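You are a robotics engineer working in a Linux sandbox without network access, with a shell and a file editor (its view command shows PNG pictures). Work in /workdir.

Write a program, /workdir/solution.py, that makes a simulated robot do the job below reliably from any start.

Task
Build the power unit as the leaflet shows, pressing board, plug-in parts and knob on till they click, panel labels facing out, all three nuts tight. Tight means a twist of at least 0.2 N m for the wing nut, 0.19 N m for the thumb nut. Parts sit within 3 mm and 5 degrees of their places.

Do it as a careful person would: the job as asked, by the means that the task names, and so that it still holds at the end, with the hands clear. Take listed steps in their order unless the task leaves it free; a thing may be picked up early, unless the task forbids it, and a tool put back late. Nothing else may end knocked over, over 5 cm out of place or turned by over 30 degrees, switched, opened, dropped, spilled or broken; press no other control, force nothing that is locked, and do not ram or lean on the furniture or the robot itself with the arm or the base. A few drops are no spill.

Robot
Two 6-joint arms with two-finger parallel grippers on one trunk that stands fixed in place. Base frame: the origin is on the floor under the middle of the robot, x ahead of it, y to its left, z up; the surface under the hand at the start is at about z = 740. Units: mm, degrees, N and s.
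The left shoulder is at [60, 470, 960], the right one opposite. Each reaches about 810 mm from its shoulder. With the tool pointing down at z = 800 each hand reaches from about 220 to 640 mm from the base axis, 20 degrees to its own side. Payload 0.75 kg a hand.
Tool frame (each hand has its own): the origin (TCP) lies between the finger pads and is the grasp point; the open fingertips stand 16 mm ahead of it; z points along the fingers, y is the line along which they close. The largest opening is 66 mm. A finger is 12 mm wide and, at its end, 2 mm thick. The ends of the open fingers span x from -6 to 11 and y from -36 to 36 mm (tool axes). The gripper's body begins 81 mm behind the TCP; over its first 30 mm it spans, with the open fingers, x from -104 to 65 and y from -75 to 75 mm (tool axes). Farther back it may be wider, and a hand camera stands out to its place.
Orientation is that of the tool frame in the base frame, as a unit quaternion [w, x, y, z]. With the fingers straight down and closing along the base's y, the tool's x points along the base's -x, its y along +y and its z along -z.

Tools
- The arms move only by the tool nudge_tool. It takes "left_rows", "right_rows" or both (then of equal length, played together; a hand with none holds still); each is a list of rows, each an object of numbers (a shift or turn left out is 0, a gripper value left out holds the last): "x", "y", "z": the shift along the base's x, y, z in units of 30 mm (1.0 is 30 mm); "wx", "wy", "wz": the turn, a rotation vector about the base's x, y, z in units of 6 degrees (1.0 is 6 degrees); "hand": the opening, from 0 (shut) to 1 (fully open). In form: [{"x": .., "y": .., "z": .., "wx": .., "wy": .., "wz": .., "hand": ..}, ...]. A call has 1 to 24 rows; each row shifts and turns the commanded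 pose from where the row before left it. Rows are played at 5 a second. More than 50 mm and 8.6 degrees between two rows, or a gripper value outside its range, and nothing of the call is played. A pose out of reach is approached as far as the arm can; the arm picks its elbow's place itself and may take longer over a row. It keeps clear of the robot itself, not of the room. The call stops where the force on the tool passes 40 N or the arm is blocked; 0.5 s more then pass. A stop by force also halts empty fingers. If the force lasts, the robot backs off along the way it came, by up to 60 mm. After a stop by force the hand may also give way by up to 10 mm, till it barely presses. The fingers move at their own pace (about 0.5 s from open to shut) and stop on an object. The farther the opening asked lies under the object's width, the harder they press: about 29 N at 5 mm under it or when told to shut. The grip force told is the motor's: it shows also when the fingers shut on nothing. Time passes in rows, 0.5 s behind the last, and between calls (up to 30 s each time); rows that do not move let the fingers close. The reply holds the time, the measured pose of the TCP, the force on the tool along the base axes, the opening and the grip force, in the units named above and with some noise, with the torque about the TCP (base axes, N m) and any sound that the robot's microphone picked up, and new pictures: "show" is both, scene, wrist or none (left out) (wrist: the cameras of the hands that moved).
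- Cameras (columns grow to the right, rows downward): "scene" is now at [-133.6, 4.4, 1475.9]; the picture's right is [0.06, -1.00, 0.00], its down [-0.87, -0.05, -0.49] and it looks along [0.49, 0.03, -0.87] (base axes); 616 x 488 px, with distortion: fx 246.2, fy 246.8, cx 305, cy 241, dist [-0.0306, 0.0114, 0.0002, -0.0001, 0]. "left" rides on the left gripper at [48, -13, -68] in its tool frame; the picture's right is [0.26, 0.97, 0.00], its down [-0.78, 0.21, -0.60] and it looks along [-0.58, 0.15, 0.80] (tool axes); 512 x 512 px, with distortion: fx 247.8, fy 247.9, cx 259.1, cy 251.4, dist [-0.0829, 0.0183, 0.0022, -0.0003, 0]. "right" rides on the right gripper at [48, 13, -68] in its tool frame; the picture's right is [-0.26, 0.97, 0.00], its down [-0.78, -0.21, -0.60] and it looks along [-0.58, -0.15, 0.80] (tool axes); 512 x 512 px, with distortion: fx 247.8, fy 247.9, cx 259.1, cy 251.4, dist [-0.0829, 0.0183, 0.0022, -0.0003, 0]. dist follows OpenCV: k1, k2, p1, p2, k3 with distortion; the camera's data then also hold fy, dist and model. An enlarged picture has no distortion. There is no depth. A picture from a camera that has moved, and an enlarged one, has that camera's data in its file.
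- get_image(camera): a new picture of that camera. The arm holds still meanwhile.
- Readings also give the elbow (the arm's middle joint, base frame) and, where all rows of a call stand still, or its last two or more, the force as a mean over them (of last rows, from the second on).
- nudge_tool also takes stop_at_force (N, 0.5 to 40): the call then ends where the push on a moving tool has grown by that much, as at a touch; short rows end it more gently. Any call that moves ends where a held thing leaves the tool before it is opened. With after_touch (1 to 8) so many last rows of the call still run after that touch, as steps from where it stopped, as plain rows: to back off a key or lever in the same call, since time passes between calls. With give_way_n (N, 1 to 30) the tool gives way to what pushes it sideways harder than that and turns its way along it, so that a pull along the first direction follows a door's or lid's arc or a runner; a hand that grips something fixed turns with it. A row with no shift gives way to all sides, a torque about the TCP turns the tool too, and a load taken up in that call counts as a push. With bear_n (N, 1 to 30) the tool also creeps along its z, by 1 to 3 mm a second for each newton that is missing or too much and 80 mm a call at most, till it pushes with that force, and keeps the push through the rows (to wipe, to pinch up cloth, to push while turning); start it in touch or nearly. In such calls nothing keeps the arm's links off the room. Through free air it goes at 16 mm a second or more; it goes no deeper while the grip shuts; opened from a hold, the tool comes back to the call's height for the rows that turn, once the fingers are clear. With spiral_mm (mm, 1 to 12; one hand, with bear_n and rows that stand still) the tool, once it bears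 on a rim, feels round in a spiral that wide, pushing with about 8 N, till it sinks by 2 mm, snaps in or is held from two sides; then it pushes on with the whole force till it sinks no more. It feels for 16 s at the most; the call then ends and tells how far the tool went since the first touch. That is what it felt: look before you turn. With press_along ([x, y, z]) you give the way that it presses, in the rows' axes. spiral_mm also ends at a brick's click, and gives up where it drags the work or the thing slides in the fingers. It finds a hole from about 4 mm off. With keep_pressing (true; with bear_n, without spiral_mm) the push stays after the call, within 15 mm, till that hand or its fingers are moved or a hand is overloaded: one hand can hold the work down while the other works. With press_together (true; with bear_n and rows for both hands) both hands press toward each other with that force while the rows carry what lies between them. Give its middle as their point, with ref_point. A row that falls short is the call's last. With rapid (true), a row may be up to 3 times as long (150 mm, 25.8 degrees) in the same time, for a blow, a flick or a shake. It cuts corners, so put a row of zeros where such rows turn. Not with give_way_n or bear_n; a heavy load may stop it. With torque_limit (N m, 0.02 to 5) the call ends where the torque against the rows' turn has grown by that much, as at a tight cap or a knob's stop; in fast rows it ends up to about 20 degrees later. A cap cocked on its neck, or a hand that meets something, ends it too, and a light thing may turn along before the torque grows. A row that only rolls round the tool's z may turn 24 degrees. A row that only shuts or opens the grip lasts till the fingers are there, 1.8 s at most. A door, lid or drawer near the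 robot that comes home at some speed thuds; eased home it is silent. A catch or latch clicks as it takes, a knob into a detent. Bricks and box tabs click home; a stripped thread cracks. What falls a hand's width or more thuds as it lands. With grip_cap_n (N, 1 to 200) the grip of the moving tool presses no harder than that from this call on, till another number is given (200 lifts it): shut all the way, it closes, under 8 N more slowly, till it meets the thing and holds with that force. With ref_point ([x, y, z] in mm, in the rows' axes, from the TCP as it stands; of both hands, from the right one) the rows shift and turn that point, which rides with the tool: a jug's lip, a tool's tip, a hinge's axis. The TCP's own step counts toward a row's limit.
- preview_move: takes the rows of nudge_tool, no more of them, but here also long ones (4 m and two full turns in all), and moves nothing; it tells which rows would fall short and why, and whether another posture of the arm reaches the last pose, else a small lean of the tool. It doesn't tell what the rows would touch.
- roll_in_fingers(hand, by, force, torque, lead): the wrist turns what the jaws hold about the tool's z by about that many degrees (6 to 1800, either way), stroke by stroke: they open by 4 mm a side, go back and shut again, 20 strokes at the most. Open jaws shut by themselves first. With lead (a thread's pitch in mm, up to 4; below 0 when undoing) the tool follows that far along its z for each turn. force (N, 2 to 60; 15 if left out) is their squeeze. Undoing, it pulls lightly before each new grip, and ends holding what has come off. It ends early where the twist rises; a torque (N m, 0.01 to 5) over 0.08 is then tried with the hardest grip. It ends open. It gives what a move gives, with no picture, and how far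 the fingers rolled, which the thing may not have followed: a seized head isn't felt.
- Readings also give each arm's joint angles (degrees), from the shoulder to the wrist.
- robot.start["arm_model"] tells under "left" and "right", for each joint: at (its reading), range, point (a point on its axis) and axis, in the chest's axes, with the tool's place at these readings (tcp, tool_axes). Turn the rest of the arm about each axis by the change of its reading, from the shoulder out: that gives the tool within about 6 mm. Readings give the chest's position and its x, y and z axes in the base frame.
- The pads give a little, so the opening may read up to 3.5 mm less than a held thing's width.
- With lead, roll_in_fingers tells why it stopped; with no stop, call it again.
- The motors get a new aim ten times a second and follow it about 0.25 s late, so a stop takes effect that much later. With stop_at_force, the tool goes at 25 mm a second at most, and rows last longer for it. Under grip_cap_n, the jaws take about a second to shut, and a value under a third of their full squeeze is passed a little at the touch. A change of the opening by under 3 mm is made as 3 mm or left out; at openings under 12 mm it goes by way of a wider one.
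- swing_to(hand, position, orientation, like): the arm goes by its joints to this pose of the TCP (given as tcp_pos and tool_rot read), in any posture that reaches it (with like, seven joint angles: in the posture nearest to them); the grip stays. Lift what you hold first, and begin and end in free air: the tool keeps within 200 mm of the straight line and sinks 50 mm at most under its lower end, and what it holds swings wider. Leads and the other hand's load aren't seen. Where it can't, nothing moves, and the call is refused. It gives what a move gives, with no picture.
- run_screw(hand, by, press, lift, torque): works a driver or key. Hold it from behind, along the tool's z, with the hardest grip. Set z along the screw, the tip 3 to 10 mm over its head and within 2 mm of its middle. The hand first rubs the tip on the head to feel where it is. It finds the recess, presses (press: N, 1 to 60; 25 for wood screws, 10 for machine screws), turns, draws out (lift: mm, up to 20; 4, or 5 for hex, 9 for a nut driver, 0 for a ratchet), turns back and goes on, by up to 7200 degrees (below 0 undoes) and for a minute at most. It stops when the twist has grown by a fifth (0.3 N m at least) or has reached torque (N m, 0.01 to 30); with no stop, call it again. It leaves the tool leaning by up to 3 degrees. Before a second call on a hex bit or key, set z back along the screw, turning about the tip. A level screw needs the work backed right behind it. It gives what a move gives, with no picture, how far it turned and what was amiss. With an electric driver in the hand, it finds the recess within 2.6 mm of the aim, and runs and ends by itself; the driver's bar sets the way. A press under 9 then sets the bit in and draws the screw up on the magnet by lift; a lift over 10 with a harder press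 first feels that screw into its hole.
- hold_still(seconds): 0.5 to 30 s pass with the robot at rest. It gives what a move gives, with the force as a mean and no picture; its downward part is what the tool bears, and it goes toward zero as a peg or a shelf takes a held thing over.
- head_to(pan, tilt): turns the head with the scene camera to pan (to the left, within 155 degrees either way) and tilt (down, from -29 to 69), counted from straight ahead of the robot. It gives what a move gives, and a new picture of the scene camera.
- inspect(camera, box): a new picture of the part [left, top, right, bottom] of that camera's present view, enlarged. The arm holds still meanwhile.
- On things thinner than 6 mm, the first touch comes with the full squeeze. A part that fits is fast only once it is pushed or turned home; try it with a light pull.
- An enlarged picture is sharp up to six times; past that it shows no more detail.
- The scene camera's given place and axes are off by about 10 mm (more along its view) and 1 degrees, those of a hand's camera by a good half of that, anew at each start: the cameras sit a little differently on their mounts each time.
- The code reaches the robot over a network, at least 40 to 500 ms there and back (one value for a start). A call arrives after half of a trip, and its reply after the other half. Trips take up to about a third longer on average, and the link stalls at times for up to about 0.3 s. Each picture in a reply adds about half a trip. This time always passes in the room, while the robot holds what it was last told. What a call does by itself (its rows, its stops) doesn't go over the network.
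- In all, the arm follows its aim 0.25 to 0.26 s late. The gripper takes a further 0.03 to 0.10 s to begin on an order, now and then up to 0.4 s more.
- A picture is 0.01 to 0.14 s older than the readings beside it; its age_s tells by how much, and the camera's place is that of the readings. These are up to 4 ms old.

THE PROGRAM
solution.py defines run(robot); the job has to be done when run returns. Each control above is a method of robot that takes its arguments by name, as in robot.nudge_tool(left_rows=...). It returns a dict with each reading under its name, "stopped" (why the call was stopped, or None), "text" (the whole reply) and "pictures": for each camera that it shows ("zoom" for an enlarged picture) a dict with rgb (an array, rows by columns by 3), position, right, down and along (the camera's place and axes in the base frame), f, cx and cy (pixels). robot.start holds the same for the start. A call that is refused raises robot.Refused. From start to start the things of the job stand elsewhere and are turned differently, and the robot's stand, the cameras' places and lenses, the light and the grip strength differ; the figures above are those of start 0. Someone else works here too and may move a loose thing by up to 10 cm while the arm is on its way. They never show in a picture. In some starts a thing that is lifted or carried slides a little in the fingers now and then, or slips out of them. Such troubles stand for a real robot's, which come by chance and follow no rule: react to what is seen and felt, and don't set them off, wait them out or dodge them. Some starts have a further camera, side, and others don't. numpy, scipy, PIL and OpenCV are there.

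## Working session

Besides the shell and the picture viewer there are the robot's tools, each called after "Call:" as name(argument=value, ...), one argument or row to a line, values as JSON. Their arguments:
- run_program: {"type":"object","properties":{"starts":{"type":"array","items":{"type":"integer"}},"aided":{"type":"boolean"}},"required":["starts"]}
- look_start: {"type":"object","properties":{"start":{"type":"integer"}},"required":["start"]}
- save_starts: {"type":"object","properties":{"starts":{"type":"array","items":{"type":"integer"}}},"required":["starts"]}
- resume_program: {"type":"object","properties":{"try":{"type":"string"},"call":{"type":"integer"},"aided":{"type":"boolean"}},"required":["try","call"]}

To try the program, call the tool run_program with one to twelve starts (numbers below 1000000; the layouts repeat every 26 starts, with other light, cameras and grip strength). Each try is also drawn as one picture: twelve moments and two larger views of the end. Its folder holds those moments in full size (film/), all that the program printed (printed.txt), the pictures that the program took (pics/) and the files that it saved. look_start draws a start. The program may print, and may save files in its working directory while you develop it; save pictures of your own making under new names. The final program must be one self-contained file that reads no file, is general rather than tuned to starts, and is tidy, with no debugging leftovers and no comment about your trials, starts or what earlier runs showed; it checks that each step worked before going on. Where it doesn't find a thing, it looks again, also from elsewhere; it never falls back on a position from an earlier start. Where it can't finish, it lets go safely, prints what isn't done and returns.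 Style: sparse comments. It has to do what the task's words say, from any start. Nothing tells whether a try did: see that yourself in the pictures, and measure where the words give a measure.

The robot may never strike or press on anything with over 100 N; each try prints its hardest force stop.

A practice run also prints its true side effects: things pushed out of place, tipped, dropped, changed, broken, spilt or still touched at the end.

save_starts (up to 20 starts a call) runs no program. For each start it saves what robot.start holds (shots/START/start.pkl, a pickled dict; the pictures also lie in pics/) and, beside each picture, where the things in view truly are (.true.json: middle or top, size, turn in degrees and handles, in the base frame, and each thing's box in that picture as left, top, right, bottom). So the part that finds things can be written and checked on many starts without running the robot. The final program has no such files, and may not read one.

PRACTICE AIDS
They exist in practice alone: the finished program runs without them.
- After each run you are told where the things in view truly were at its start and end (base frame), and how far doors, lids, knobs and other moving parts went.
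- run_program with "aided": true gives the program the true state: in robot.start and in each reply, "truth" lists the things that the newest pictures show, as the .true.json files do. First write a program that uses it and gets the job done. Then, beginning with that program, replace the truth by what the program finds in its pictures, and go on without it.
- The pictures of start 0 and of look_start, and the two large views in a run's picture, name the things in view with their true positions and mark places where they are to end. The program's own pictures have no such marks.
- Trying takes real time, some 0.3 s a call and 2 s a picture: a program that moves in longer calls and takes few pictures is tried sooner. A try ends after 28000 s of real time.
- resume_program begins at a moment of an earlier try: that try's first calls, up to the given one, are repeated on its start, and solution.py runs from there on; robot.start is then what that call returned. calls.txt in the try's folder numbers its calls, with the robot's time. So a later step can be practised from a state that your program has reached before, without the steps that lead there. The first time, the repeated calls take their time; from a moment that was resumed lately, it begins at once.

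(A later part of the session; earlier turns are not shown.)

```bash
cd /workdir && cat src/k_world.py
```

```text
# ---------------------------------------------------------------- what is where

LOOKOUTS = {
    "left": [(-55, 5, 95, 0, 85, -65), (-25, 15, 85, -5, 100, -15), (-30, 20, 85, 10, 55, -35),
             (-60, 50, 45, 20, 100, -120), (-5, 5, 120, -60, 45, -100), (20, 10, 90, -5, 60, -145),
             (30, -5, 95, 0, 65, -140), (10, 20, 100, -10, 90, 5), (15, 15, 80, 5, 105, 25),
             (10, -5, 120, 30, 60, 85), (5, 15, 90, 25, 75, 115), (-30, 10, 110, 45, 55, 130),
             (-50, 0, 125, 50, 35, 60), (-55, 45, 50, 25, 80, 90)],
    "right": [(25, 20, 80, 10, 95, 40), (55, 5, 90, 10, 70, 135), (35, 10, 115, 40, 50, 115),
              (-15, 5, 115, 50, 55, 65), (45, 20, 70, -15, 105, -90), (55, 45, 55, -30, 75, -75),
              (50, 20, 95, -40, 40, -90), (50, 35, 60, -30, 70, -150), (45, 5, 115, -35, 60, -160),
              (30, 15, 80, -15, 65, -155), (25, 10, 90, -35, 65, -150)]}
STOCK = {"rack": [("front panel", shift(0, -20, 4)), ("rear panel", shift(0, 20, 4))],
         "fuse holder": [("fuse", shift(0, -18, 8)), ("fuse", shift(0, 18, 8))]}
LANDMARKS = ["lid", "board", "chassis", "seat"]
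SUNDRIES = ["rack", "fuse holder", "transformer", "relay", "capacitor", "capacitor", "terminal block", "knob",
            "choke", "thumb nut", "thumb nut", "disc", "fan", "heat sink", "wing nut"]
GIVE = [(1, 0.3, 0.7, 1, 2, 1), (4, 0.4, 5, 1.5, 8, 1.5), (5, 1.5, 5, 8, 12, 8)]
SWINGS = [(0, a, 0) for a in (0, -6, 6, -15, 15, -30, 30)]
SKEWS = [(0, a, 0) for a in (-60, -45, 45, 60)] + [(x, 0, z) for x, z in product((0, -12, 12), repeat=2)]
PANEL_LEANS = np.outer((1, -1), (20, 45, 68, 112)).ravel() * DEG
STUDS = [shift(-126, 0, 70), shift(126, 0, 70)]
UNIT_OUTLINE = np.vstack([np.linspace((*a, 0), (*b, 0), 24) for corners in (rect(268, 164), rect(64, 28, 70, -96))
                          for a, b in zip(corners, np.roll(corners, 1, 0))])


def joined(bodies):
    return Shape([s.at(T) for shape, T in bodies for s in shape.solids])


def level(T):
    return shift(*T[:2, 3], BENCH) @ rz(heading(T[:, 0]))


def swung(tool, pose, swings):
    """Where a held thing would be, had it turned about the pads by each of these rotation vectors."""
    return [tool @ about(PAD, turn(np.multiply(swing, DEG))) @ pose for swing in swings]


def grip_prior(tool, pose, give, roll=0.0):
    """Information matrix of a held thing that gives by these mm and degrees at the pads, and rolls about its z."""
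    T, lever = tool @ pose, np.eye(6)
    lever[:3, 3:] = skew(apply(tool, PAD) - T[:3, 3])
    motions = np.c_[lever @ np.kron(np.eye(2), tool[:3, :3]) * give * np.repeat((1, DEG), 3), np.r_[0, 0, 0, roll * DEG * T[:3, 2]]]
    return np.linalg.inv(motions @ motions.T)


def fit_any_way(views, kind, pose, others):
    """The fit of a part near this pose that may lie on any side, or lean on something."""
    shape, best = kind.shape, Fit(pose)
    for tilt in (1.5, 12, 12):
        if tilt < 5:
            starts = [T @ twin for T in kind.lookalikes(pose, True) for twin in kind.twins[:2]]
        else:
            middle = apply(best.pose, shape.middle)
            starts = [about(middle, turn(spin)) @ best.pose for spin in Rotation.random(160, random_state=len(starts)).as_rotvec()]
        prior = spread(6, 1 + tilt / 2, tilt, 15)
        rough = sorted((fit(views, shape, T, prior, others, catch=5, count=120) for T in starts), key=lambda f: -f.score)
        for T in [best.pose, *[f.pose @ twin for f in rough[:8] for twin in kind.twins]]:
            f = rated(views, shape, fit(views, shape, T, prior, others, count=400), others)
            best = f if f.score > best.score + tilt / 1000 else best
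        if best.score > 0.66:
            break
    return best


def right_way_up(views, thing, pose, others):
    """Of the poses with this outline, the one that the markings speak for, else the one that took the least tumbling."""
    ways = (thing.kind.flips[:, None] @ thing.kind.twins).reshape(-1, 4, 4)
    votes = sum(evidence(view, thing.shape, fit(view, thing.shape, pose, spread(2, 2, 2, 2), others).pose @ ways, others)
                for view in views)
    return pose @ ways[np.argmax(votes - [3 * norm(offset(thing.pose, T)[3:]) for T in pose @ ways])]


def fit_leaning(views, shape, T, others):
    """The fit of a large part near this pose that may lie aslant on something."""
    middle = apply(T, shape.middle)
    views = sorted(views, key=lambda view: -view.scale(middle) * view.inside(view.project(middle), 1))[:6]
    for catch in (25, 15, 6):
        f = fit(views, shape, T, spread(15, 10, 10, 8), others, catch=catch, count=250)
        T = f.pose
    return rated(views, shape, f, others)


class World:
    """What is where, as far as the hand cameras have shown it."""

    def __init__(self, arms):
        self.arms, self.things, self.leaflet, self.free = arms, [], None, None

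    def named(self, name):
        return next(thing for thing in self.things if thing.name == name)

    def nearest_arm(self, point):
        return min(self.arms, key=lambda arm: norm(arm.shoulder[:3, 3] - point))

    def other_arm(self, arm):
        return self.arms[1 - self.arms.index(arm)]

    def bodies(self, *without):
        return [(thing.shape, thing.pose) for thing in self.things if thing not in without]

    def relief(self, *without):
        room = [(ROBOT, shift(0, 0, BENCH))] + ([] if self.leaflet is None else [(LEAFLET_STAIRS, self.leaflet)])
        return Relief(room + self.bodies(*without))

    def look_around(self, change=0):
        views = []
        for arm in self.arms:
            for k, q in enumerate(LOOKOUTS[arm.side]):
                arm.swing(np.add(q, change) * DEG, (66, 66, 45, 66, 20)[k % 5])
                views.append(arm.picture())
            arm.swing(PARK)
        return views

    def finder(self, views, *without):
        finder = Finder(views)
        if self.leaflet is not None:
            finder.explain(SHAPES["leaflet"], self.leaflet, wholly=True)
        for body in self.bodies(*without):
            finder.explain(*body)
        return finder

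    def learn(self, views):
        """Finds the arms' errors."""
        for arm in self.arms:
            own = [view for view in views if view.arm is arm]
            find_mount(arm, own)
            arm.bench_tint = find_bench_tint([arm.locate(view) for view in own])
        matches = match_features(views)
        calibrate(self.arms, views, matches, (8, 6, 4, 3, 2, 1, 0.5, 0.3, 0.2, 0.15, 0.15))
        self.leaflet, self.things = find_leaflet(views, matches), []
        self.recognise(views, LANDMARKS)
        sightings = [sightings_of(views, thing.shape, thing.pose, self.bodies(thing)) for thing in self.things]
        calibrate(self.arms, views, matches, (0.2, 0.15, 0.15, 0.15), sightings)
        self.leaflet, self.things = find_leaflet(views, matches), []

    def recognise(self, views, names, least=0.5):
        """Adds the named things that the views show, and returns the names of the others."""
        finder, missing = self.finder(views), []
        top, open_top = finder.bench()
        for name in names:
            stock = STOCK.get(name, [])
            shape = joined([(SHAPES[part], T) for part, T in [(name, np.eye(4)), *stock]])
            covered = finder.covered()
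            area = grown(top, -2) & ~grown(covered, 2) if name == "wing nut" else grown(top, 1) & ~covered
            if shape.radius < 50:
                bulky = grown(grown(~grown(open_top | covered, 1) & ~(finder.bare & grown(open_top, 4)), -9), 13)
                area &= ~bulky | (finder.CELLS[..., 0] < 550)
            fits = finder.find(shape, KINDS[name].lying, area & within_reach(finder.CELLS, 740))
            note(name[:5] + " " + "/".join("%.0f" % (100 * f.score) for f in fits[:2]))  #D
            if fits and fits[0].score > least:
                finder.explain(shape, fits[0].pose)
                self.things += [Thing(name, fits[0].pose), *[Thing(part, fits[0].pose @ T) for part, T in stock]]
            else:
                missing.append(name)
            for view in views:
                view.blurred = {}
        self.free = top & (finder.bare | grown(finder.covered(), 5))
        return missing

    def survey(self):
        for arm in reversed(self.arms):
            arm.swing(PARK)
        views = []
        for change, least in ((0, 0.5), ((6, -3, 0, 0, 0, 15), 0.43), ((-6, -3, 0, 0, 0, -10), 0.35)):
            views = views[::2] + self.look_around(change)
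            self.learn(views)
            missing = self.recognise(views, LANDMARKS + SUNDRIES, least)
            if not missing:
                return
        raise Trouble("not found: " + ", ".join(missing))

    def make_way(self, arm):
        """Parks the other arm."""
        for other in self.arms:
            if other is not arm and not other.parked:
                other.travel(other.kin.tool(PARK), self.relief())

    def face(self, point, distance, direction, arms):
        """Takes a camera to where it has the point in free view, from about that direction."""
        relief, options = self.relief(), []
        turns = np.array([rz(yaw * DEG) @ ry(lean * DEG) @ DOWN for yaw in range(0, 360, 15) for lean in range(-30, 30, 10)])
        for arm, far in product(arms, (1, 1.4, 2)):
            tools = shift(point) @ turns @ shift(-apply(arm.kin.eye, far * distance * unit(np.array([0, -0.25, 1]))))
            cost = (arm.kin.strain(tools) + 4 * (1 - unit((tools @ arm.kin.eye)[:, :3, 3] - point) @ unit(direction))
                    + 0.6 * far + 0.1 * abs(arm.kin.rough_joints(tools) - arm.q).max(1))
            cost[relief.pinch(tools, OPENING) > -25] = np.inf
            options.append((cost.min(), arm, tools[cost.argmin()]))
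        cost, arm, T = min(options, key=lambda option: option[0])
        if not np.isfinite(cost):
            raise Trouble("no camera gets there")
        self.make_way(arm)
        arm.travel(T, relief, OPENING)
        return arm

    def directions(self, point, count):
        """Directions to look from, the first from the nearest shoulder."""
        first = heading(self.nearest_arm(point).shoulder[:3, 3] - point)
        return [np.array([np.cos(a), np.sin(a), 1.3]) for a in first + np.array([0, 100, -100, 180, 50, -50])[:count] * DEG]

    def sides(self, thing):
        """The same for a thing; a standing panel is looked at from its label first."""
        if thing.kind.lying:
            return self.directions(thing.middle, 5)
        label = thing.pose[:3, 1] * (1 if "rear" in thing.name else -1)
        return [label + 1.3 * UP, 1.3 * UP - label]

    def sight(self, arm, thing, prior, search, *seats):
        """Looks closely at a thing; True, and its pose is renewed, if it is about where it should be."""
        view, others = arm.close_view(apply(thing.pose, thing.shape.corners), search + 5), self.bodies(thing)
        f = best_of(fit(view, thing.shape, T, prior, others, reach) for T in (thing.pose, *seats) for reach in (search, 0))
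        if thing.shape.radius < 50 and (f.score < (0.45 if seats else 0.6) or not thing.told):
            tries = [fit(view, thing.shape, T, prior, others, 5, count=200) for T in thing.kind.lookalikes(f.pose)]
            for rough in sorted(tries, key=lambda f: -f.score)[:3]:
                other = fit(view, thing.shape, rough.pose, prior, others)
                if other.score > f.score + 0.04:
                    f = other
            f.pose = min(f.pose @ thing.kind.twins, key=lambda T: norm(offset(thing.pose, T)[3:]))
            if norm(offset(thing.pose, f.pose)[3:]) > 25 * DEG:
                thing.votes[:] = 0
        for seat in seats:
            seated = fit(view, thing.shape, seat, spread(0.3, 0.2, 0.2, 0.4), others, catch=1.5)
            f = seated if seated.score > f.score - 0.06 else f
        colours = agreement([view], thing.shape, f.pose, others)
        log("sight", thing.name, f.score, colours, f.count, offset(thing.pose, f.pose) * U)  #D
        snap(view, [(thing.shape, f.pose)], others, thing.name)  #D
        if f.score < 0.42 or f.score * colours < (0.04 if f.score > 0.52 and f.count > 250 else 0.2):
            return False
        thing.pose = f.pose
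        if not thing.told:
            thing.vote(evidence(view, thing.shape, [f.pose @ twin for twin in thing.kind.twins], others))
            log("votes", thing.votes)  #D
        return True

    def tell_apart(self, thing):
        """Looks at a thing from several sides, till it is clear which way round it is."""
        for direction in self.sides(thing):
            if thing.told:
                break
            arm = self.face(thing.middle, 140 + thing.shape.radius, direction, self.arms)
            if not self.sight(arm, thing, thing.kind.prior, 10):
                return False
        thing.votes[0] = max(thing.votes[0], DECISIVE)
        return True

    def second_view(self, load):
        """The other hand's picture of a held panel, which is turned to face it meanwhile."""
        arm, relief = load.arm, self.relief(load.thing)
        other, back = self.other_arm(arm), raised(arm.tool, 20)
        arm.slide(back)
        tools = np.array([about(apply(back, PAD), rz(yaw * DEG)) @ back for yaw in range(-90, 91, 15)])
        facing = abs(tools[:, :3, 1] @ unit((other.shoulder - back)[:3, 3]))
        effort = np.minimum(arm.kin.strain(tools), 3) + 0.3 * abs(arm.kin.rough_joints(tools) - arm.q).max(1)
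        arm.travel(tools[np.argmax(facing - effort)], relief, None, load.hull)
        other.watch(arm.tool[:3, 3])
        view = other.close_view(apply(arm.tool, np.vstack([apply(load.pose, load.thing.shape.corners), (0, 0, -75)])), 25)
        shown = inv(arm.tool) @ view.pose
        arm.travel(back, relief, None, load.hull)
        view.pose, view.hand, view.shades = arm.tool @ shown, [], np.ones(4)
        return view

    def sight_panel(self, load):
        """Renews a panel's place in the fingers. Its own hand's camera sees little more than its edge."""
        arm, shape, view = load.arm, load.thing.shape, self.second_view(load)
        tool, fingers = arm.tool, joined(finger_bodies(np.eye(4), arm.width))
        loose = grip_prior(tool, load.pose, (6, 6, 6, 1, 8, 1))
        panel = best_of(fit(view, shape, T, loose, (), 28, 4, 300) for T in swung(tool, load.pose, SWINGS))
        panel = best_of(fit(view, shape, panel.pose @ shift(x, 0, 0), loose) for x in (0, -8.5, 8.5))
        gripped, flat = apply(inv(load.pose), PAD) * (1, 0, 1), grip_prior(tool, np.eye(4), (3, 0.3, 3, 0.4, 0.4, 0.4))
        pads = apply(panel.pose, gripped + list(product(range(-8, 9, 4), [0], range(-8, 13, 4))))
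        hand = max((fit(view, fingers, shift(pad - apply(tool, PAD)) @ tool, flat, [(shape, panel.pose)], 0, 2.5) for pad in pads),
                   key=lambda f: f.score - 0.008 * norm(apply(inv(panel.pose) @ f.pose, PAD) - gripped))
        snap(view, [(shape, panel.pose), (fingers, hand.pose)], [], "panel")  #D
        load.seen = min(panel.score, hand.score) > 0.35
< truncated lines 278-294 >
...rit(f):
            ways = [offset(tool @ pose, f.pose) for pose in load.anchors]
            return f.score - min(0.16, *(0.005 * norm(way[:3]) + 0.3 * norm(way[3:]) for way in ways))

        rolled = [tool @ pose @ rz(a * DEG) for pose in load.anchors for a in (0, -7, 7)[:1 + 2 * thing.kind.rolls]]
        skewed = swung(tool, load.pose, [*SKEWS, *np.outer((-24, -12, 12, 24), tool[2, :3])]) + [raised(T, -12), raised(T, -20)]
        guesses = [(firm, rolled, 0, 1, 0.03),
                   (slid, swung(tool, load.squared(load.pose), SWINGS), 11, max(0.9 * load.score, 0.5), 0.06),
                   (askew, skewed, 11, 0.45 - doubt, 0.12)]
        f = fit(view, thing.shape, T, 100 * firm, others, catch=0.5) if load.seen else Fit(T)
        for prior, poses, search, poor, gain in guesses:
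            if f.score < poor:
                other = max((fit(view, thing.shape, pose, prior, others, search, catch)
                             for pose, catch in product(poses, (3,) if search else (3, 1))), key=merit)
                if merit(other) > max(merit(f) + gain + doubt, 0.3):
                    f = other
                    if search:
                        load.anchors[1:] = [inv(tool) @ f.pose]
                        log("anchor", offset(load.pose, load.anchors[1]) * U)  #D
        log("held", f.score, f.count, offset(load.pose, inv(tool) @ f.pose) * U, arm.width)  #D
        snap(view, [(thing.shape, f.pose)], others, "held")  #D
        load.seen = f.score > 0.3
        if load.seen:
            load.pose, load.score = inv(tool) @ f.pose, f.score
        thing.pose = arm.tool @ load.pose
        return load.seen

    def sight_unit(self, arm, search=0.0):
        """Renews the unit's pose as this camera sees it; False if too little of it is seen where it should be."""
        chassis, view = self.named("chassis"), arm.picture()
        frame = [chassis, *[thing for thing in map(self.named, LARGE) if thing.host][:1]]
        shape, others = joined([(thing.shape, inv(chassis.pose) @ thing.pose) for thing in frame]), self.bodies(*frame)
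        prior, yaws = (spread(12, 2, 0.4, 6), (0, -3, 3, -6, 6)) if search > 10 else (spread(2, 2, 0.4, 0.7), [0])
        starts = [about(apply(arm.tool, PAD), rz(yaw * DEG)) @ chassis.pose for yaw in yaws]
        f = best_of(fit(view, shape, level(T), prior, others, reach, 2.5, 1000, T) for T, reach in product(starts, {0, search}))
        log("unit", f.score, f.count, offset(chassis.pose, f.pose) * U)  #D
        snap(view, [(shape, f.pose)], others, "unit")  #D
        if f.score > (0.38 if norm(offset(chassis.pose, f.pose)[:3]) < 1.5 else 0.45) and f.count > 35:
            chassis.pose = f.pose
            return True
        return False

    def check_unit(self, arm):
        if not self.sight_unit(arm, 8):
            self.named("chassis").lost = True
            raise Trouble("the unit is not where it was")

    def find_panel(self, thing, finder, near):
        """The fit of a lost panel, which may stand in a slot, or lie or lean in the cells near."""
        shape, flat = thing.shape, FallenPanel(thing.name)
        places = [("rack", T) for _, T in STOCK["rack"]] + [(site.host, site.pose) for site in STEPS if site.part == thing.name]
        standing = best_of(finder.refine(shape, self.named(host).pose @ T @ shift(x, 0, 0) @ twin, spread(3, 0.4, 5, 2))
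                           for (host, T), x, twin in product(places, (0, -20, 20), KINDS[thing.name].twins))
        leaning = [shift(0, 0, 1 - min(np.cos(a), 0) * PANEL_HEIGHT) @ rx(a) for a in PANEL_LEANS]
        level_rests = [raised(rest, floor) for rest, floor in product(flat.rests, (1, 19, 70))]
        starts = [f.pose for rest in leaning + level_rests for f in finder.find(shape, [rest], near & grown(self.free, 8))[:1]]
        best = standing
        for _ in range(2):
            best = best_of([best, *[fit_leaning(finder.views, shape, T, finder.known) for T in starts]])
            starts = [best.pose @ shift(x, 0, 0) @ twin @ turned for x, twin, turned in
                      product((0, -30, 30), flat.twins, KINDS[thing.name].twins)]
        log("search", thing.name, standing.score, best.score, apply(best.pose, shape.middle), best.pose[2, :3] * 10)  #D
        return best if best.score > standing.score + 0.06 else standing

    def candidates(self, thing, views, near):
        """Fits of a lost thing in the cells near, the best first."""
        whole = [other for other in self.things if other is thing or thing.name == "chassis" and other.host]
        shape = joined([(other.shape, inv(thing.pose) @ other.pose) for other in whole])
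        finder, heights = self.finder(views, *whole), self.relief(*whole).height(Finder.CELLS, True)
        if "panel" in thing.name:
            return [self.find_panel(thing, finder, near)]
        fits = finder.find(shape, thing.kind.rests, near & grown(grown(self.free, 8), -10) & ~finder.covered())
        large = thing.name in LARGE
        for floor in (6, 13, 30, 70, 82)[:4 + large] if thing.fallen and (large or not fits or fits[0].score < 0.66) else ():
            area = near & grown(grown(abs(heights - floor) < 0.3 * floor + 3, -1), 4)
            fits += finder.find(shape, [raised(rest, floor) for rest in thing.kind.rests], area)
        if thing.fallen and large:
            starts = [f.pose for f in fits] + [raised(thing.pose, -fall) for fall in range(0, 130, 15)]
            best = best_of(fit_leaning(views, shape, T, finder.known) for T in starts)
            fits = [fit_leaning(views, shape, best.pose @ shift(x, 0, 0), finder.known) for x in range(-60, 61, 15)]
        log("search", thing.name, [(round(f.score, 2), *map(round, apply(f.pose, shape.middle))) for f in fits])  #D
        return sorted(fits, key=lambda f: -f.score)

    def examine(self, thing, pose):
        """Settles how a small part lies that is about at this pose, from close views all round."""
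        shape, middle = thing.shape, apply(pose, thing.shape.middle)
        views = [self.face(middle, 150 + shape.radius, direction, self.arms).close_view(apply(pose, shape.corners), 30)
                 for direction in self.directions(middle, 4)]
        f = fit_any_way(views, thing.kind, pose, self.bodies(thing))
        if len(thing.kind.flips) > 1:
            f.pose = right_way_up(views, thing, f.pose, self.bodies(thing))
        f.pose = thing.kind.settled(f.pose)
        log("examine", thing.name, f.score, apply(f.pose, shape.middle), f.pose[2, :3] * 10)  #D
        [snap(view, [(shape, f.pose)], self.bodies(thing), "examine") for view in views]  #D
        return f

    def search(self, thing):
        """Finds a thing again that is not where it was: nearby first, then anywhere."""
        last, views, radius = np.r_[thing.middle[:2], BENCH + 10], [], thing.shape.radius
        directions, best = self.directions(last, 6), Fit(thing.pose)
        for looks, reach, least in ((directions[:3], 150, 0.55), (directions[3:], 250, 0.52), ([], 2000, 0.42)):
            views += [self.face(last, 270 + radius, direction, self.arms).picture() for direction in looks]
            if not looks:
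                self.make_way(None)
                views += self.look_around()
            near = (norm(Finder.CELLS - last[:2], axis=2) < reach) & within_reach(Finder.CELLS, 760)
            for f in self.candidates(thing, views, near)[:3]:
                if radius < 50 and f.score > least - 0.2:
                    f = self.examine(thing, f.pose)
                best = best_of((best, f))
                if best.score > 0.55:
                    break
            if best.score > least:
                return thing.found(best.pose)
        raise Trouble(f"the {thing.name} is not to be found")

    def loose(self, *without):
        """The small parts that lie on the bench."""
        return [thing for thing in self.things
                if not thing.host and thing.shape.radius < 45 and thing.name != "fuse" and thing not in without]

    def route(self, thing, site, crowd=()):
        kind, goal = thing.kind, self.named(site.host).pose @ site.pose
        route = Route(self.arms, kind, self.relief(thing, *crowd), goal @ (ANY_TURN if site.torque else kind.same))
        if kind.lying:
            halfway = [rest for rest in kind.rests if abs(rest[2, 2]) < 0.5 and thing.pose[2, 2] < -0.2]
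            route.add_stops(self.free, [np.eye(4), *halfway, *thing.as_it_lies], [thing.middle, goal[:3, 3]], crowd)
        return route

    def route_aside(self, thing, footprint=np.zeros((0, 3)), ways=()):
        route, taken = Route(self.arms, thing.kind, self.relief(thing), np.zeros((0, 4, 4))), np.zeros_like(self.free)
        taken[cells_of(footprint)] = True
        route.add_stops(self.free & ~grown(taken, 8), ways or thing.as_it_lies or [np.eye(4)], [thing.middle])
        return route

    def route_upright(self, thing):
        """The route that leaves an overturned part as nearly upright as a hand can; it tips the rest of the way."""
        for tilt in np.array([0, 26, 36, 60, 75, 90]) * DEG:
            aside = self.route_aside(thing, ways=[raised(grounded(thing.shape, rx(tilt)), 3)])
            route = Route(self.arms, thing.kind, aside.relief, aside.stops.reshape(-1, 4, 4))
            route.add_stops(self.free, thing.as_it_lies or [np.eye(4)], [thing.middle])
            if route.pick(thing.pose).arm:
                return route
        raise Trouble(f"the {thing.name} cannot be turned upright")

    def has_room_for(self, load):
        return "panel" in load.thing.name or self.route_aside(load.thing).put(load.arm, inv(load.pose), load.width)[0] < np.inf

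    def meeting(self, load, grasp):
        """The pose in mid air at which the other hand can best take the load by this grasp."""
        giver, taker, hold = load.arm, self.other_arm(load.arm), inv(load.pose)
        axes, across = np.array([hold[:3, 2], grasp[:3, 2]]), unit((taker.shoulder - giver.shoulder)[:3, 3])
        vee = turn(Rotation.align_vectors([across - UP, -across - UP], axes)[0].as_rotvec()) @ shift(-load.thing.shape.middle)
        poses = np.array([shift(x, 0, z) @ rz(yaw * DEG) @ ry(lean * DEG) @ vee for x, z, yaw, lean in
                          product((330, 370, 410), (940, 980, 1020), range(-30, 31, 15), (0, -15, -30))])
        cost = sum(arm.kin.strain(poses @ G @ shift(0, 0, back)) for arm, G in ((giver, hold), (taker, grasp)) for back in (0, -70))
        if not np.isfinite(cost.min()):
            raise Trouble(f"the {load.thing.name} cannot be handed over")
        return poses[cost.argmin()]

    def blockers(self, thing, site):
        """The parts that leave this one no route, and the ground that it needs; None if they are not to blame."""
        crowd, poses = self.loose(thing), [thing.pose]
        route = self.route(thing, site, crowd)
        while len(poses) < 5:
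            pick = route.pick(poses[-1])
            if pick.arm is None:
                return None
            _, pose, there = route.put(pick.arm, pick.grasp, pick.width)
            if there:
                break
            poses.append(pose)
        ground = posed(np.array(poses), thing.kind.hull)
        blockers = list(compress(crowd, meets(ground[1:], crowd).any(1)))
        return blockers or sorted(crowd, key=lambda other: norm(other.middle - thing.middle))[:1], ground

    def route_cost(self, thing, site, pose):
        """What the part's route would cost with the unit at that pose."""
        chassis = self.named("chassis")
        now, chassis.pose = chassis.pose, pose
        cost, chassis.pose = self.route(thing, site, self.loose(thing)).pick(thing.pose).cost, now
        return cost

    def overreach(self, poses, sites):
        """By how far the sites are out of easy reach, with the unit at each of the poses."""
        excess = []
        for site in sites:
            place = next((step.pose for step in STEPS if step.part == site.host), np.eye(4)) @ site.pose
            part = self.named(site.part)
            shoulders = sorted(SHOULDERS.values(), key=lambda at: norm(at - part.middle))[:1 + (part.shape.radius < 110)]
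            excess.append(np.min([norm((poses @ place)[..., :2, 3] - at[:2], axis=-1) for at in shoulders], 0) - site.reach)
        return np.array(excess)

    def pulls(self, sites, any_way):
        """The pulls on a stud that there is room for, those first that bring the sites best within reach."""
        chassis, crowd, options = self.named("chassis"), self.loose(), []
        fixed = self.relief(chassis, *crowd, *[thing for thing in self.things if thing.host])
        room = room_in(self.free & (fixed.height(Finder.CELLS, True) == 0))
        weights = np.array([10] + [1.5 if site.torque else 0.4 for site in sites[1:]])
        for stud, way in product(STUDS, ANY_TURN[:, :3, 0]):
            poses = dragged(level(chassis.pose), stud[:3, 3], way, 180)
            ground, steps = posed(poses, UNIT_OUTLINE), np.arange(len(poses))
            gaps, met = room[cells_of(ground)].min(1), np.maximum.accumulate(meets(ground, crowd), axis=1)
            met &= np.array([[gaps_to[1:].min() < gaps_to[0] + 1] for gaps_to in
                             (norm((ground - thing.middle)[..., :2], axis=-1).min(1) for thing in crowd)], bool).reshape(-1, 1)
            want = weights @ np.maximum(self.overreach(poses, sites) + 25, 0)
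            cost = want + 50 * met.sum(0) + 3 * steps
            useful = (np.minimum.accumulate(gaps) >= min(14, gaps[0] - 1)) & (steps % 4 == 3 if any_way else want < want[0] - 50)
            options += [(cost[k], stud, 10 * k * way, met[:, k], poses[:k + 1]) for k in steps[useful]]
        kind, relief = KINDS["stud"], self.relief()
        grasps = (kind.same[:, None] @ kind.grasps).reshape(-1, 4, 4)
        holds = grasp_costs(self.arms, relief, chassis.pose @ STUDS, grasps, np.full(len(grasps), 16), True)
        for cost, stud, move, met, poses in sorted(options, key=lambda option: option[0]):
            tools = chassis.pose @ stud @ grasps
            strain = holds[int(stud is STUDS[1])] + [arm.kin.strain(shift(move) @ tools) for arm in self.arms]
            a, g = np.unravel_index(strain.argmin(), strain.shape)
            if strain.min() < 2.5:
                yield Pull(cost, self.arms[a], tools[g], move, list(compress(crowd, met)), poses)

    def freeing_pull(self, thing, sites):
        """The pull that best gives a route to a part that has none."""
        options = [(pull.cost + 80 * self.route_cost(thing, sites[0], pull.poses[-1]), pull)
                   for pull in islice(self.pulls(sites, True), 90) if thing not in pull.blockers]
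        cost, pull = min(options, key=lambda option: option[0], default=(np.inf, None))
        log("freeing", len(options), sum(np.isfinite(o[0]) for o in options), cost)  #D
        if not np.isfinite(cost):
            raise Trouble(f"the {thing.name} or its place is out of reach")
        return pull
```

```bash
cd /workdir && sed -n 1,75p runs/051_start375/log.txt | cut -c1-150
```

```text
56 91 mount left 0.83 [-11.9 2.0 8.8 -0.1 -0.3 0.1]
56 91 mount right 0.76 [4.4 -2.9 -0.5 -0.1 0.6 -0.1]
56 91 lid 90/32
56 91 board 60
56 91 chass 77
56 91 seat 93
56 91 lid 96/32
56 91 board 61
56 91 chass 81
56 91 seat 96
56 91 rack 80
56 91 fuse  88
56 91 trans 78
56 91 relay 82/0
56 91 capac 75/73
56 91 capac 73/13
56 91 termi 86
56 91 knob 91
56 91 choke 76
56 91 thumb 87/83
56 91 thumb 86
56 91 disc 90/57
56 91 fan 84/63
56 91 heat  75/43
56 91 wing  72/48
56 91 #### STATE 0 seat
56 91 == pick seat 0.55 left 20 0.82
58 115 sight seat 0.77 0.97 615 [-0.1 0.2 0.4 -0.0 0.1 2.3]
62 120 at [-0.0 0.9 0.2 -0.5 0.0 0.3]
63 122 grip 18.20 31.60
65 123 anchor [3.2 -0.5 -4.2 0.0 -0.1 0.0]
65 123 held 0.60 563 [3.2 -0.5 -4.2 0.0 -0.1 0.0] 18.20
65 123 put 0.01 True [570.2 289.8 746.2]
67 127 held 0.74 563 [-0.0 -0.0 -0.0 -0.0 -0.0 -0.0] 18.20
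68 127 unit 0.67 505 [-0.1 -0.8 0.6 -0.1 -0.0 -0.2]
71 130 held 0.82 562 [-0.0 -0.0 -0.0 -0.0 -0.0 -0.0] 18.20
72 130 unit 0.71 477 [0.6 -0.0 -0.4 -0.1 -0.1 0.1]
73 132 at [1.1 1.0 2.1 -0.4 -0.2 0.0]
77 137 at [0.4 -0.0 2.3 -0.1 -0.0 -0.1]
78 138 sunk [1.4 -0.5 56.9 -0.2 -0.3 -0.1]
79 141 wiggled [2.3 -0.8 56.4 -0.2 -0.4 -0.6]
81 142 anchor [1.4 -0.1 -0.5 0.5 7.7 0.0]
81 142 held 0.64 566 [1.4 -0.1 -0.5 0.5 7.7 0.0] 17.50
82 142 unit 0.67 505 [-0.6 0.0 0.4 0.0 0.0 -0.1]
83 144 play 1.73
86 146 held 0.70 564 [-0.0 -0.0 -0.0 0.0 -0.0 -0.0] 17.50
87 146 unit 0.68 508 [0.1 -0.1 -0.2 -0.1 -0.1 0.1]
88 148 at [1.5 1.8 1.6 -0.0 0.0 -0.2]
92 153 at [1.2 -0.0 1.7 0.1 -0.4 0.1]
96 158 at [-0.3 0.5 1.6 0.2 -0.2 -0.3]
97 159 sunk [0.7 0.1 56.4 0.1 -0.5 -0.3]
98 162 wiggled [0.1 0.0 56.5 0.0 -0.3 -0.7]
100 164 held 0.67 563 [-0.0 -0.0 -0.0 0.0 0.0 0.0] 17.50
101 164 unit 0.61 525 [-0.1 0.2 0.2 0.1 0.0 0.0]
104 167 held 0.70 564 [-0.0 -0.0 -0.0 0.0 0.0 0.0] 17.50
105 167 unit 0.68 489 [0.3 -0.2 -0.4 -0.1 -0.0 -0.1]
106 169 at [1.4 0.6 1.7 0.2 -0.1 0.3]
110 174 at [0.8 -0.1 1.6 0.2 -0.2 0.3]
111 174 sunk [2.5 -1.3 56.7 0.1 -0.4 0.3]
112 178 wiggled [3.6 -2.9 56.5 0.1 -0.9 -0.2]
114 179 held 0.63 565 [-0.0 -0.0 -0.0 0.0 0.0 0.0] 17.50
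115 179 unit 0.61 518 [-0.1 -0.0 0.3 0.0 -0.0 -0.0]
118 183 held 0.70 564 [-0.0 0.0 -0.0 0.0 0.0 0.0] 17.50
119 183 unit 0.68 523 [0.0 -0.0 -0.2 -0.0 -0.0 0.0]
120 184 at [0.8 -0.5 1.5 0.1 -0.0 0.6]
124 189 at [0.2 0.5 1.5 -0.1 -0.1 0.1]
125 190 sunk [-0.1 1.2 56.4 -0.2 -0.2 0.3]
126 193 wiggled [1.0 0.6 56.5 -0.1 -0.5 -0.1]
128 195 held 0.67 563 [0.2 -0.0 -0.2 0.1 0.7 0.1] 17.50
129 195 unit 0.61 535 [-0.0 0.2 0.2 0.1 0.0 0.0]
132 198 held 0.72 565 [0.0 -0.0 0.0 -0.0 0.0 0.0] 17.50
133 198 unit 0.68 511 [0.1 -0.2 -0.2 -0.1 -0.0 -0.0]
134 200 at [1.4 0.4 1.4 -0.2 -0.1 0.3]
138 205 at [0.4 0.1 1.4 0.1 0.0 0.4]
139 206 sunk [2.2 0.5 56.5 -0.0 -0.3 0.4]
```

```bash
cd /workdir && cat src/g_calibrate.py; cat dev/harness.py
```

```text
# ---------------------------------------------------------------- learning the arms' errors from pictures

def finger_mask(view, margin=3):
    """True where the fingers leave the picture free."""
    v, u = np.mgrid[1.5:view.size[1]:4, 1.5:view.size[0]:4]
    free = cast(view.hand, view.pose[:3, 3], view.rays(np.c_[u.ravel(), v.ravel()]))[3] < 0
    free = cv2.erode(np.uint8(free.reshape(u.shape)), np.ones((margin, margin)))
    return cv2.resize(free, tuple(view.size)) > 0


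def find_mount(arm, views):
    """Sets the camera's place on the hand by the fingers in its pictures."""
    shapes, alone = {}, []
    for view in views:
        width = round(view.width)
        if width not in shapes:
            shapes[width] = Shape([s.at(T) for shape, T in finger_bodies(np.eye(4), view.width) for s in shape.solids])
        alone.append(view.copy(MOUNTS[arm.side]))
        alone[-1].shape = shapes[width]
    prior, best = spread(10, 10, 1, 1), Fit(np.eye(4))
    lightest = sorted(alone, key=lambda view: -view.rgb[170:].mean())
    for k, aside in enumerate([(0, 0), (6, 0), (-6, 0), (0, 6), (0, -6)]):
        tries = [fit(lightest[k:k + 3], alone[0].shape, shift(MOUNTS[arm.side][:3, :3] @ (*aside, depth)), prior,
                     search=14, count=250) for depth in range(-20, 21, 4)]
        found = best_of(tries)
        for catch in (2.5, 1):
            found = fit(alone, alone[0].shape, np.eye(4), prior, catch=catch, count=400, start=found.pose)
        best = best_of((best, found))
        log("mount", arm.side, found.score, offset(np.eye(4), found.pose) * U)  #D
        if best.score > 0.65:
            break
    arm.kin.mount = inv(best.pose) @ MOUNTS[arm.side]


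def match_features(views):
    """Rows of two view numbers and the rays, in camera axes, to a feature that both show."""
    sift, found, rows = cv2.SIFT_create(900, contrastThreshold=0.02), [], []
    for view in views:
        keys, d = sift.detectAndCompute(cv2.cvtColor(view.rgb, cv2.COLOR_RGB2GRAY), np.uint8(finger_mask(view, 7)))
        pixels = np.array([k.pt for k in keys]).reshape(-1, 2) - 0.25
        d = np.sqrt(d / d.sum(1, keepdims=True)) if len(keys) > 2 else None
        found.append((unit(np.c_[(pixels - view.c) / view.f, np.ones(len(keys))]), d))
    for (i, (rays_i, d_i)), (j, (rays_j, d_j)) in combinations(enumerate(found), 2):
        if d_i is not None and d_j is not None:
            alike = d_i @ d_j.T
            best, (second, first) = alike.argmax(1), np.partition(alike, -2, axis=1)[:, -2:].T
            sure = (1 - first < 0.5 * (1 - second)) & (alike.argmax(0)[best] == np.arange(len(best)))
            rows += [(i, j, *a, *b) for a, b in zip(rays_i[sure], rays_j[best[sure]])]
    return np.array(rows)


def calibrate(arms, views, matches, scales, sightings=()):
    """Adjusts the arms' errors till matched rays meet and sighted things stand on the bench.
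    A sighting is a list of (view number, pose from the camera, information) and the thing's pose."""
    size, arms = len(Kinematics.SPREAD), list(arms)
    unit_error, (i, j) = np.tile(Kinematics.SPREAD, 2), matches[:, :2].T.astype(int)
    crowd = np.bincount(i * len(views) + j)[i * len(views) + j]
    for scale in np.array(scales) * DEG:
        T, D = np.zeros((len(views), 4, 4)), np.zeros((len(views), 6, 2, size))
        for k, view in enumerate(views):
            T[k], D[k, :, arms.index(view.arm)] = view.arm.kin.camera(view.q)
        D = D.reshape(len(views), 6, -1) * unit_error
        a = np.einsum("nij,nj->ni", T[i, :3, :3], matches[:, 2:5])
        b = np.einsum("nij,nj->ni", T[j, :3, :3], matches[:, 5:])
        base = T[j, :3, 3] - T[i, :3, 3]
        normal, ta, bt = np.cross(a, b), np.cross(base, a), np.cross(b, base)
        length = np.sqrt((ta ** 2 + bt ** 2).sum(1, keepdims=True) + 1)
        miss = (normal * base).sum(1, keepdims=True) / length
        slope = normal - miss * (np.cross(a, ta) + np.cross(bt, b)) / length
        A = (np.einsum("ni,nij->nj", np.c_[-slope, np.cross(a, bt)], D[i])
             + np.einsum("ni,nij->nj", np.c_[slope, np.cross(b, ta)], D[j])) / length
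        weighted = A * 0.3 / (1 + crowd[:, None] / 40) / scale ** 2 / (1 + (miss / scale) ** 2) ** 2
        errors = np.concatenate([arm.kin.errors for arm in arms]) / unit_error
        H, g = weighted.T @ A + np.eye(2 * size), weighted.T @ miss[:, 0] + errors
        for seen, pose in sightings:
            h = np.zeros((2 * size + 4, 2 * size + 4))
            for k, relative, info in seen:
                X = T[k] @ relative
                motion = np.vstack([D[k, :3] - skew(X[:3, 3] - T[k, :3, 3]) @ D[k, 3:], D[k, 3:]])
                B = np.c_[motion, offset(pose, X), np.eye(6)[:, (0, 1, 5)]]
                h += B.T @ info @ B
            h = h[:-3, :-3] - h[:-3, -3:] @ np.linalg.solve(h[-3:, -3:] + 1e-3 * np.eye(3), h[-3:, :-3])
            H, g = H + h[:-1, :-1], g + h[:-1, -1]
        for arm, e in zip(arms, np.split((errors - np.linalg.solve(H, g)) * unit_error, 2)):
            arm.kin.errors = e
    for view in views:
        view.arm.locate(view)
    return float(np.mean(abs(miss) < 0.3 * DEG))


def sightings_of(views, shape, T, others):
    seen = []
    for k, view in enumerate(views):
        if view.inside(view.project(apply(T, shape.middle)), -60) and view.scale(T[:3, 3]) > 0.55:
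            f = fit(view, shape, T, spread(8, 8, 3, 3), others, catch=4, count=400)
            if f.score > 0.55 and f.count > 40:
                seen.append((k, inv(view.pose) @ f.pose, blunt(f.info, spread(0.3, 0.5, 0.25, 0.15))))
            view.blurred = {}
    return seen, shift(*T[:2, 3], BENCH) @ rz(heading(T[:, 0]))
# dev harness: logging + overlays. exec'd by solution.py
exec(open('/workdir/dev/env.py').read())
import traceback,re
LOG=open('log.txt','w',buffering=1);NOW=[0,0];os.makedirs('v',exist_ok=True)
def fmt(a):
    if isinstance(a,(float,np.floating)): return '%.2f'%a
    if isinstance(a,np.ndarray): return '['+' '.join('%.1f'%x for x in a.ravel())+']'
    return str(a)
def log(*a): print('%d %.0f'%tuple(NOW),*map(fmt,a),file=LOG)
TRUTH=open('truth.pkl','wb')
class Spy:
    def __init__(s,r): s.r=r;s.start=r.start;s.Refused=r.Refused;s.truth=None
    def __getattr__(s,n):
        def f(**k):
            x=getattr(s.r,n)(**k);NOW[0]+=1;NOW[1]=x.get('time',NOW[1])
            if x.get('truth') and n=='get_image': pickle.dump((NOW[0],x['truth']),TRUTH);TRUTH.flush()
            t=[l for l in x['text'].split('\n') if l and not re.match(r'(time|stops so far|chest|head pan|(left|right)(_\w+|_joint angles|_mean force| joints allow.*):)',l)]
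            if n in('inspect','get_image'): t=[l for l in t if 'heard' in l]
            if t: log('  TEXT',' | '.join(t)[:400])
            return x
        return f
_pic=Arm.picture
def pic(s,box=None):
    v=_pic(s,box);v.n=NOW[0];pickle.dump(packview(v),open(f'v/{v.n}.pkl','wb'));return v
Arm.picture=pic
TR=open('trace.txt','w',buffering=1);_nudge=Arm.nudge
def nudge(s,steps,*a,**k):
    try: _nudge(s,steps,*a,**k)
    finally: print(NOW[0],s.side[0],len(steps),fmt(np.sum(steps,0)[:3]),fmt(apply(s.tool,PAD)),fmt(s.q/DEG),fmt(np.array(s.reply[s.side+'_ft_force'])),s.width,file=TR)
Arm.nudge=nudge
def snap(view,bodies,others,text):
    nm={id(s):n for n,s in SHAPES.items()};pickle.dump(dict(text=text,pose=view.pose,tool=view.tool,name=nm.get(id(bodies[0][0])),T=bodies[0][1],others=[(nm[id(s)],T) for s,T in others]),open(f'v/{view.n}.fit','wb'))
    cv2.imwrite(f'v/{view.n}.jpg',lab(draw(view,bodies,[*others,*view.hand]),f'{view.n} {text}')[...,::-1])
def note(*a): log(*a)
def dump(H,i):
    W=H.world;pickle.dump(dict(i=i,arms=[(a.kin.mount,a.kin.errors,a.aim,a.balance,a.lens,a.bench_tint) for a in H.arms],leaflet=W.leaflet,free=W.free,
      things=[(t.name,t.local,t.host and W.things.index(t.host),t.votes) for t in W.things]),open(f'state{NOW[0]}.pkl','wb'));log('#### STATE',i,STEPS[i].part if i<len(STEPS) else '')
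def checkpoint(J): dump(J.hands,len(STEPS)-len(J.sites))
def restore(H,path):
    d=pickle.load(open(path,'rb'));W=H.world;W.leaflet,W.free=d['leaflet'],d['free'];W.things=[Thing(*t[:2]) for t in d['things']];NOW[0]=int(path.split('state')[-1][:-4])
    for t,(_,_,h,v) in zip(W.things,d['things']): t.host,t.votes=None if h is None else W.things[h],v
    for a,x in zip(H.arms,d['arms']): a.kin.mount,a.kin.errors,a.aim,a.balance,a.lens,a.bench_tint=(*x,np.array([.23,0]))[:6]
    return d['i']
TRIES=5
```

```bash
cd /workdir && cat dev/sheets.py; python3 dev/sheets.py 500 051_start375 58 65 71 72 81 87
```

```text
import sys,glob,cv2,os;sys.path.insert(0,'/workdir/dev')
from vis import *
sz=int(sys.argv[1]);ims=[]
for a in sys.argv[2:]:
    if 'start' in a: d=sorted(glob.glob(f'/workdir/runs/*{a}'))[-1];N=sorted(int(os.path.basename(f)[:-4]) for f in glob.glob(d+'/v/*.pkl'));continue
    raw=a[0]=='r';a=a.lstrip('r');lo,hi=map(int,(a+'-'+a).split('-')[:2])
    for n in N:
        if lo<=n<=hi:
            if os.path.exists(f'{d}/v/{n}.jpg') and not raw: ims.append(cv2.imread(f'{d}/v/{n}.jpg')[...,::-1])
            else: im=bright(cv2.imdecode(pickle.load(open(f'{d}/v/{n}.pkl','rb'))['jpg'],1),.9);cv2.putText(im,str(n),(3,20),0,.7,(255,255,0),2);ims.append(im)
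save('c1',grid(ims,min(len(ims),1600//sz),(sz,sz)));print(len(ims))
6
```

View /workdir/pics/c1.png

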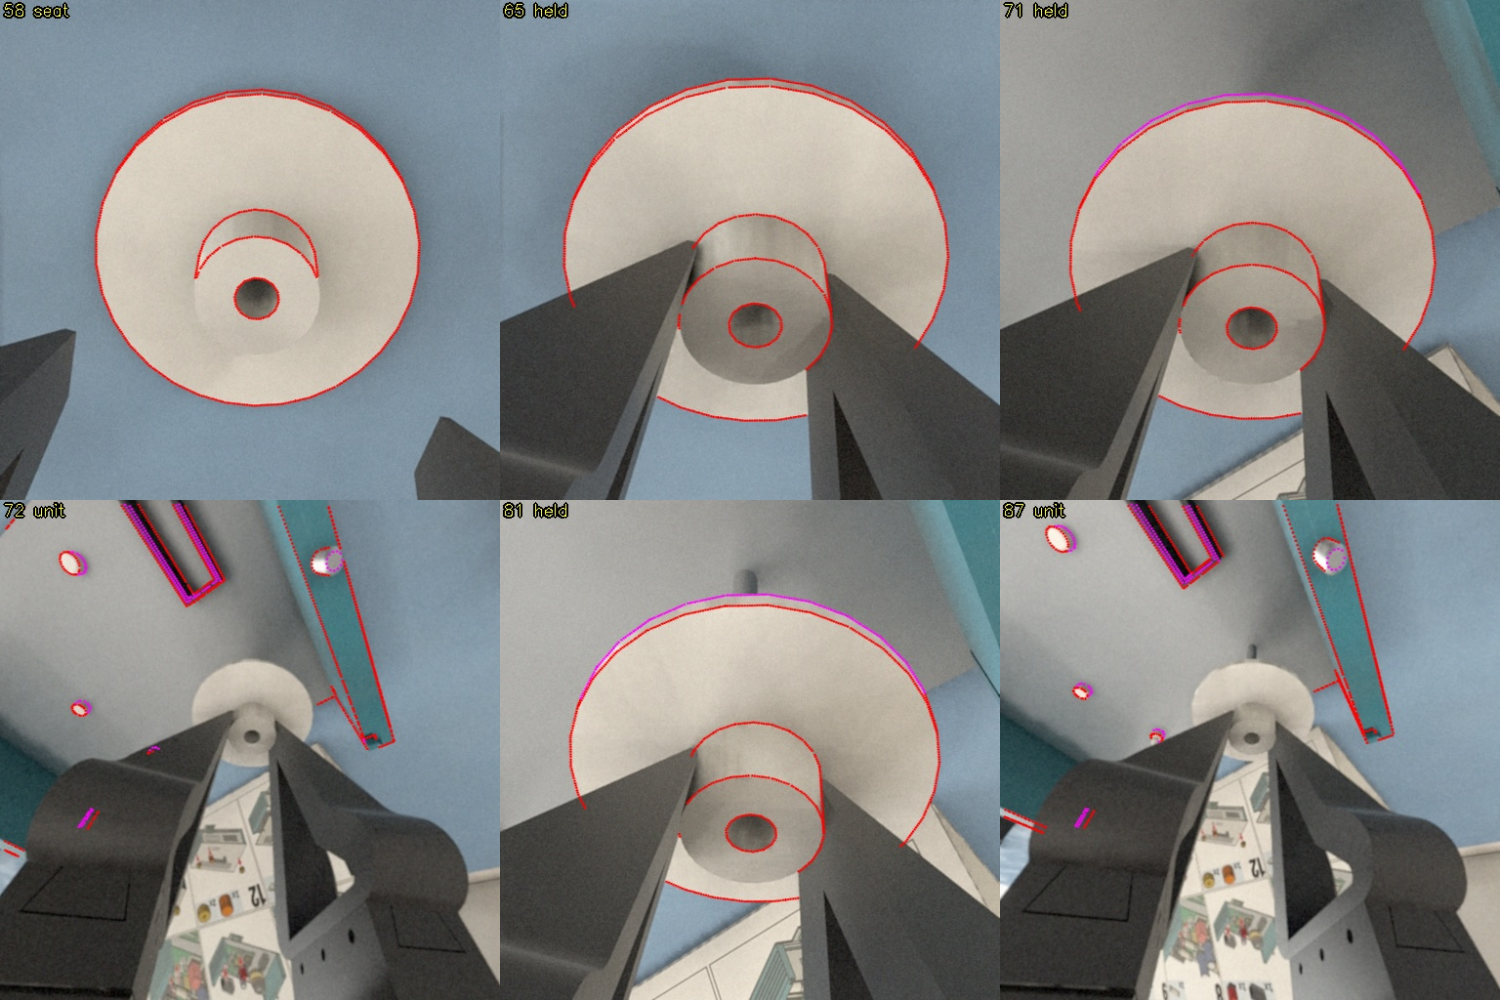

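```bash
cd /workdir && sed -n 1,200p dev/env.py | cut -c1-220 | grep -n "^def " ; grep -n -A12 "^def fitview\|^def packview\|^def unpack\|^def loadview" dev/env.py | cut -c1-260; sed -n 1,60p src/d_vision.py
```

```text
6:def draw(view,bodies,others=(),im=None,k=1,g=.7,col=None):
15:def lab(im,t):
17:def ortho(views,poses,x0,x1,y0,y1,z,k=6,step=10,g=.8):
28:def tune(make,P,free,views,poses,priors=None,others=None,it=(4,3,2.5,2.5),sig=1.5):
52:def truth(s):
56:def readpose(r,h):
61:def mkview(l,A):
64:def packview(v,**k): return dict(side=v.arm.side,jpg=cv2.imencode('.png',v.rgb)[1],f=v.f,c=v.c,read=v.read,q=v.q,width=v.width,**k)
65:def survey_data(s):
72:def closeups():
77:def run_views(suffix,lo=0,hi=55,A=None):
83:def note(*a): NOTES.extend(a)
84:def log(*a): pass
85:def snap(*a): pass
86:def load_world(s,A=None):
90:def checkpoint(*a): pass
91:def state(path):
97:def wrap(a): return (a+np.pi)%(2*np.pi)-np.pi
98:def fitview(run,n,A):
64:def packview(v,**k): return dict(side=v.arm.side,jpg=cv2.imencode('.png',v.rgb)[1],f=v.f,c=v.c,read=v.read,q=v.q,width=v.width,**k)
65-def survey_data(s):
66-    L=pickle.load(open(glob.glob(f'/workdir/runs/01[78]_start{s}/log.pkl')[0],'rb'));A={h:FakeArm(h) for h in SHOULDERS}
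67-    try:
68-        for h,(m,e) in pickle.load(open(f'/workdir/dev/cal{s}.pkl','rb')).items(): A[h].kin.mount,A[h].kin.errors=m,e
69-    except FileNotFoundError: pass
70-    return A,[mkview(l,A) for l in L]
71-U=np.array([1,1,1,57.3,57.3,57.3])
72-def closeups():
73-    L,C=pickle.load(open('/workdir/runs/019_start18/log.pkl','rb'));A={h:FakeArm(h) for h in SHOULDERS};Z={}
74-    for h,(m,e) in C.items(): A[h].kin.mount,A[h].kin.errors=m,e
75-    for l in L: v=mkview(l,A);v.P=l.get('P');Z.setdefault(l['tag'],[]).append(v)
76-    return A,Z
--
98:def fitview(run,n,A):
99-    "view n of a run with the fit that was logged for it"
100-    d=f'/workdir/runs/{run}/v/{n}';v=mkview(pickle.load(open(d+'.pkl','rb')),A);F=pickle.load(open(d+'.fit','rb'));v.pose=F['pose'];v.n=n
101-    return v,F['T'],[(SHAPES[k],T) for k,T in F['others']],F


# ---------------------------------------------------------------- fitting shapes to pictures

SHAPE_ERROR = 0.035


def contrast(brightness):
    return 0.6 * (brightness + 0.03) ** -0.4


def lens_of(picture):
    f, dist = picture["f"], picture.get("dist")
    return (np.array([[f, 0, picture["cx"] - 0.5], [0, f, picture["cy"] - 0.5], [0, 0, 1]]),
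            np.zeros(5) if dist is None else np.array(dist, float))


class View:
    """An undistorted picture with the pose of its camera."""

    shades = (0.4, 0.55, 0.9, 1)

    def __init__(self, picture):
        K, dist = lens_of(picture)
        self.rgb, self.f, self.c = np.ascontiguousarray(picture["rgb"], np.uint8), K[0, 0], K[:2, 2]
        if dist.any():
            self.rgb = cv2.undistort(self.rgb, K, dist)
        self.read = shift(picture["position"])
        axes = np.array([picture["right"], picture["down"], picture["along"]]).T
        self.read[:3, :3] = Rotation.from_matrix(axes).as_matrix()
        self.pose, self.hand, self.shape, self.codes = self.read, [], None, None
        self.size = np.array(self.rgb.shape[1::-1])
        self.blurred = {}

    def copy(self, pose):
        view = copy.copy(self)
        view.pose, view.hand, view.blurred = pose, [], {}
        return view

    def features(self, sigma):
        if sigma not in self.blurred:
            self.blurred[sigma] = cv2.GaussianBlur(cv2.transform(np.float32(self.rgb), OPPONENT), (0, 0), sigma)
        return self.blurred[sigma]

    def project(self, points):
        p = apply(inv(self.pose), points)
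        return p[..., :2] / np.maximum(p[..., 2:], 1.0) * self.f + self.c

    def rays(self, pixels):
        xy = (np.asarray(pixels, float) - self.c) / self.f
        return unit(np.concatenate([xy, np.ones_like(xy[..., :1])], -1)) @ self.pose[:3, :3].T

    def inside(self, pixels, margin=4):
        return ((pixels > margin) & (pixels < self.size - 1 - margin)).all(-1)

    def scale(self, point):
        """Pixels per mm at that point."""
        return self.f / max(apply(inv(self.pose), point)[2], 20.0)

    def sample(self, pixels, sigma):
```

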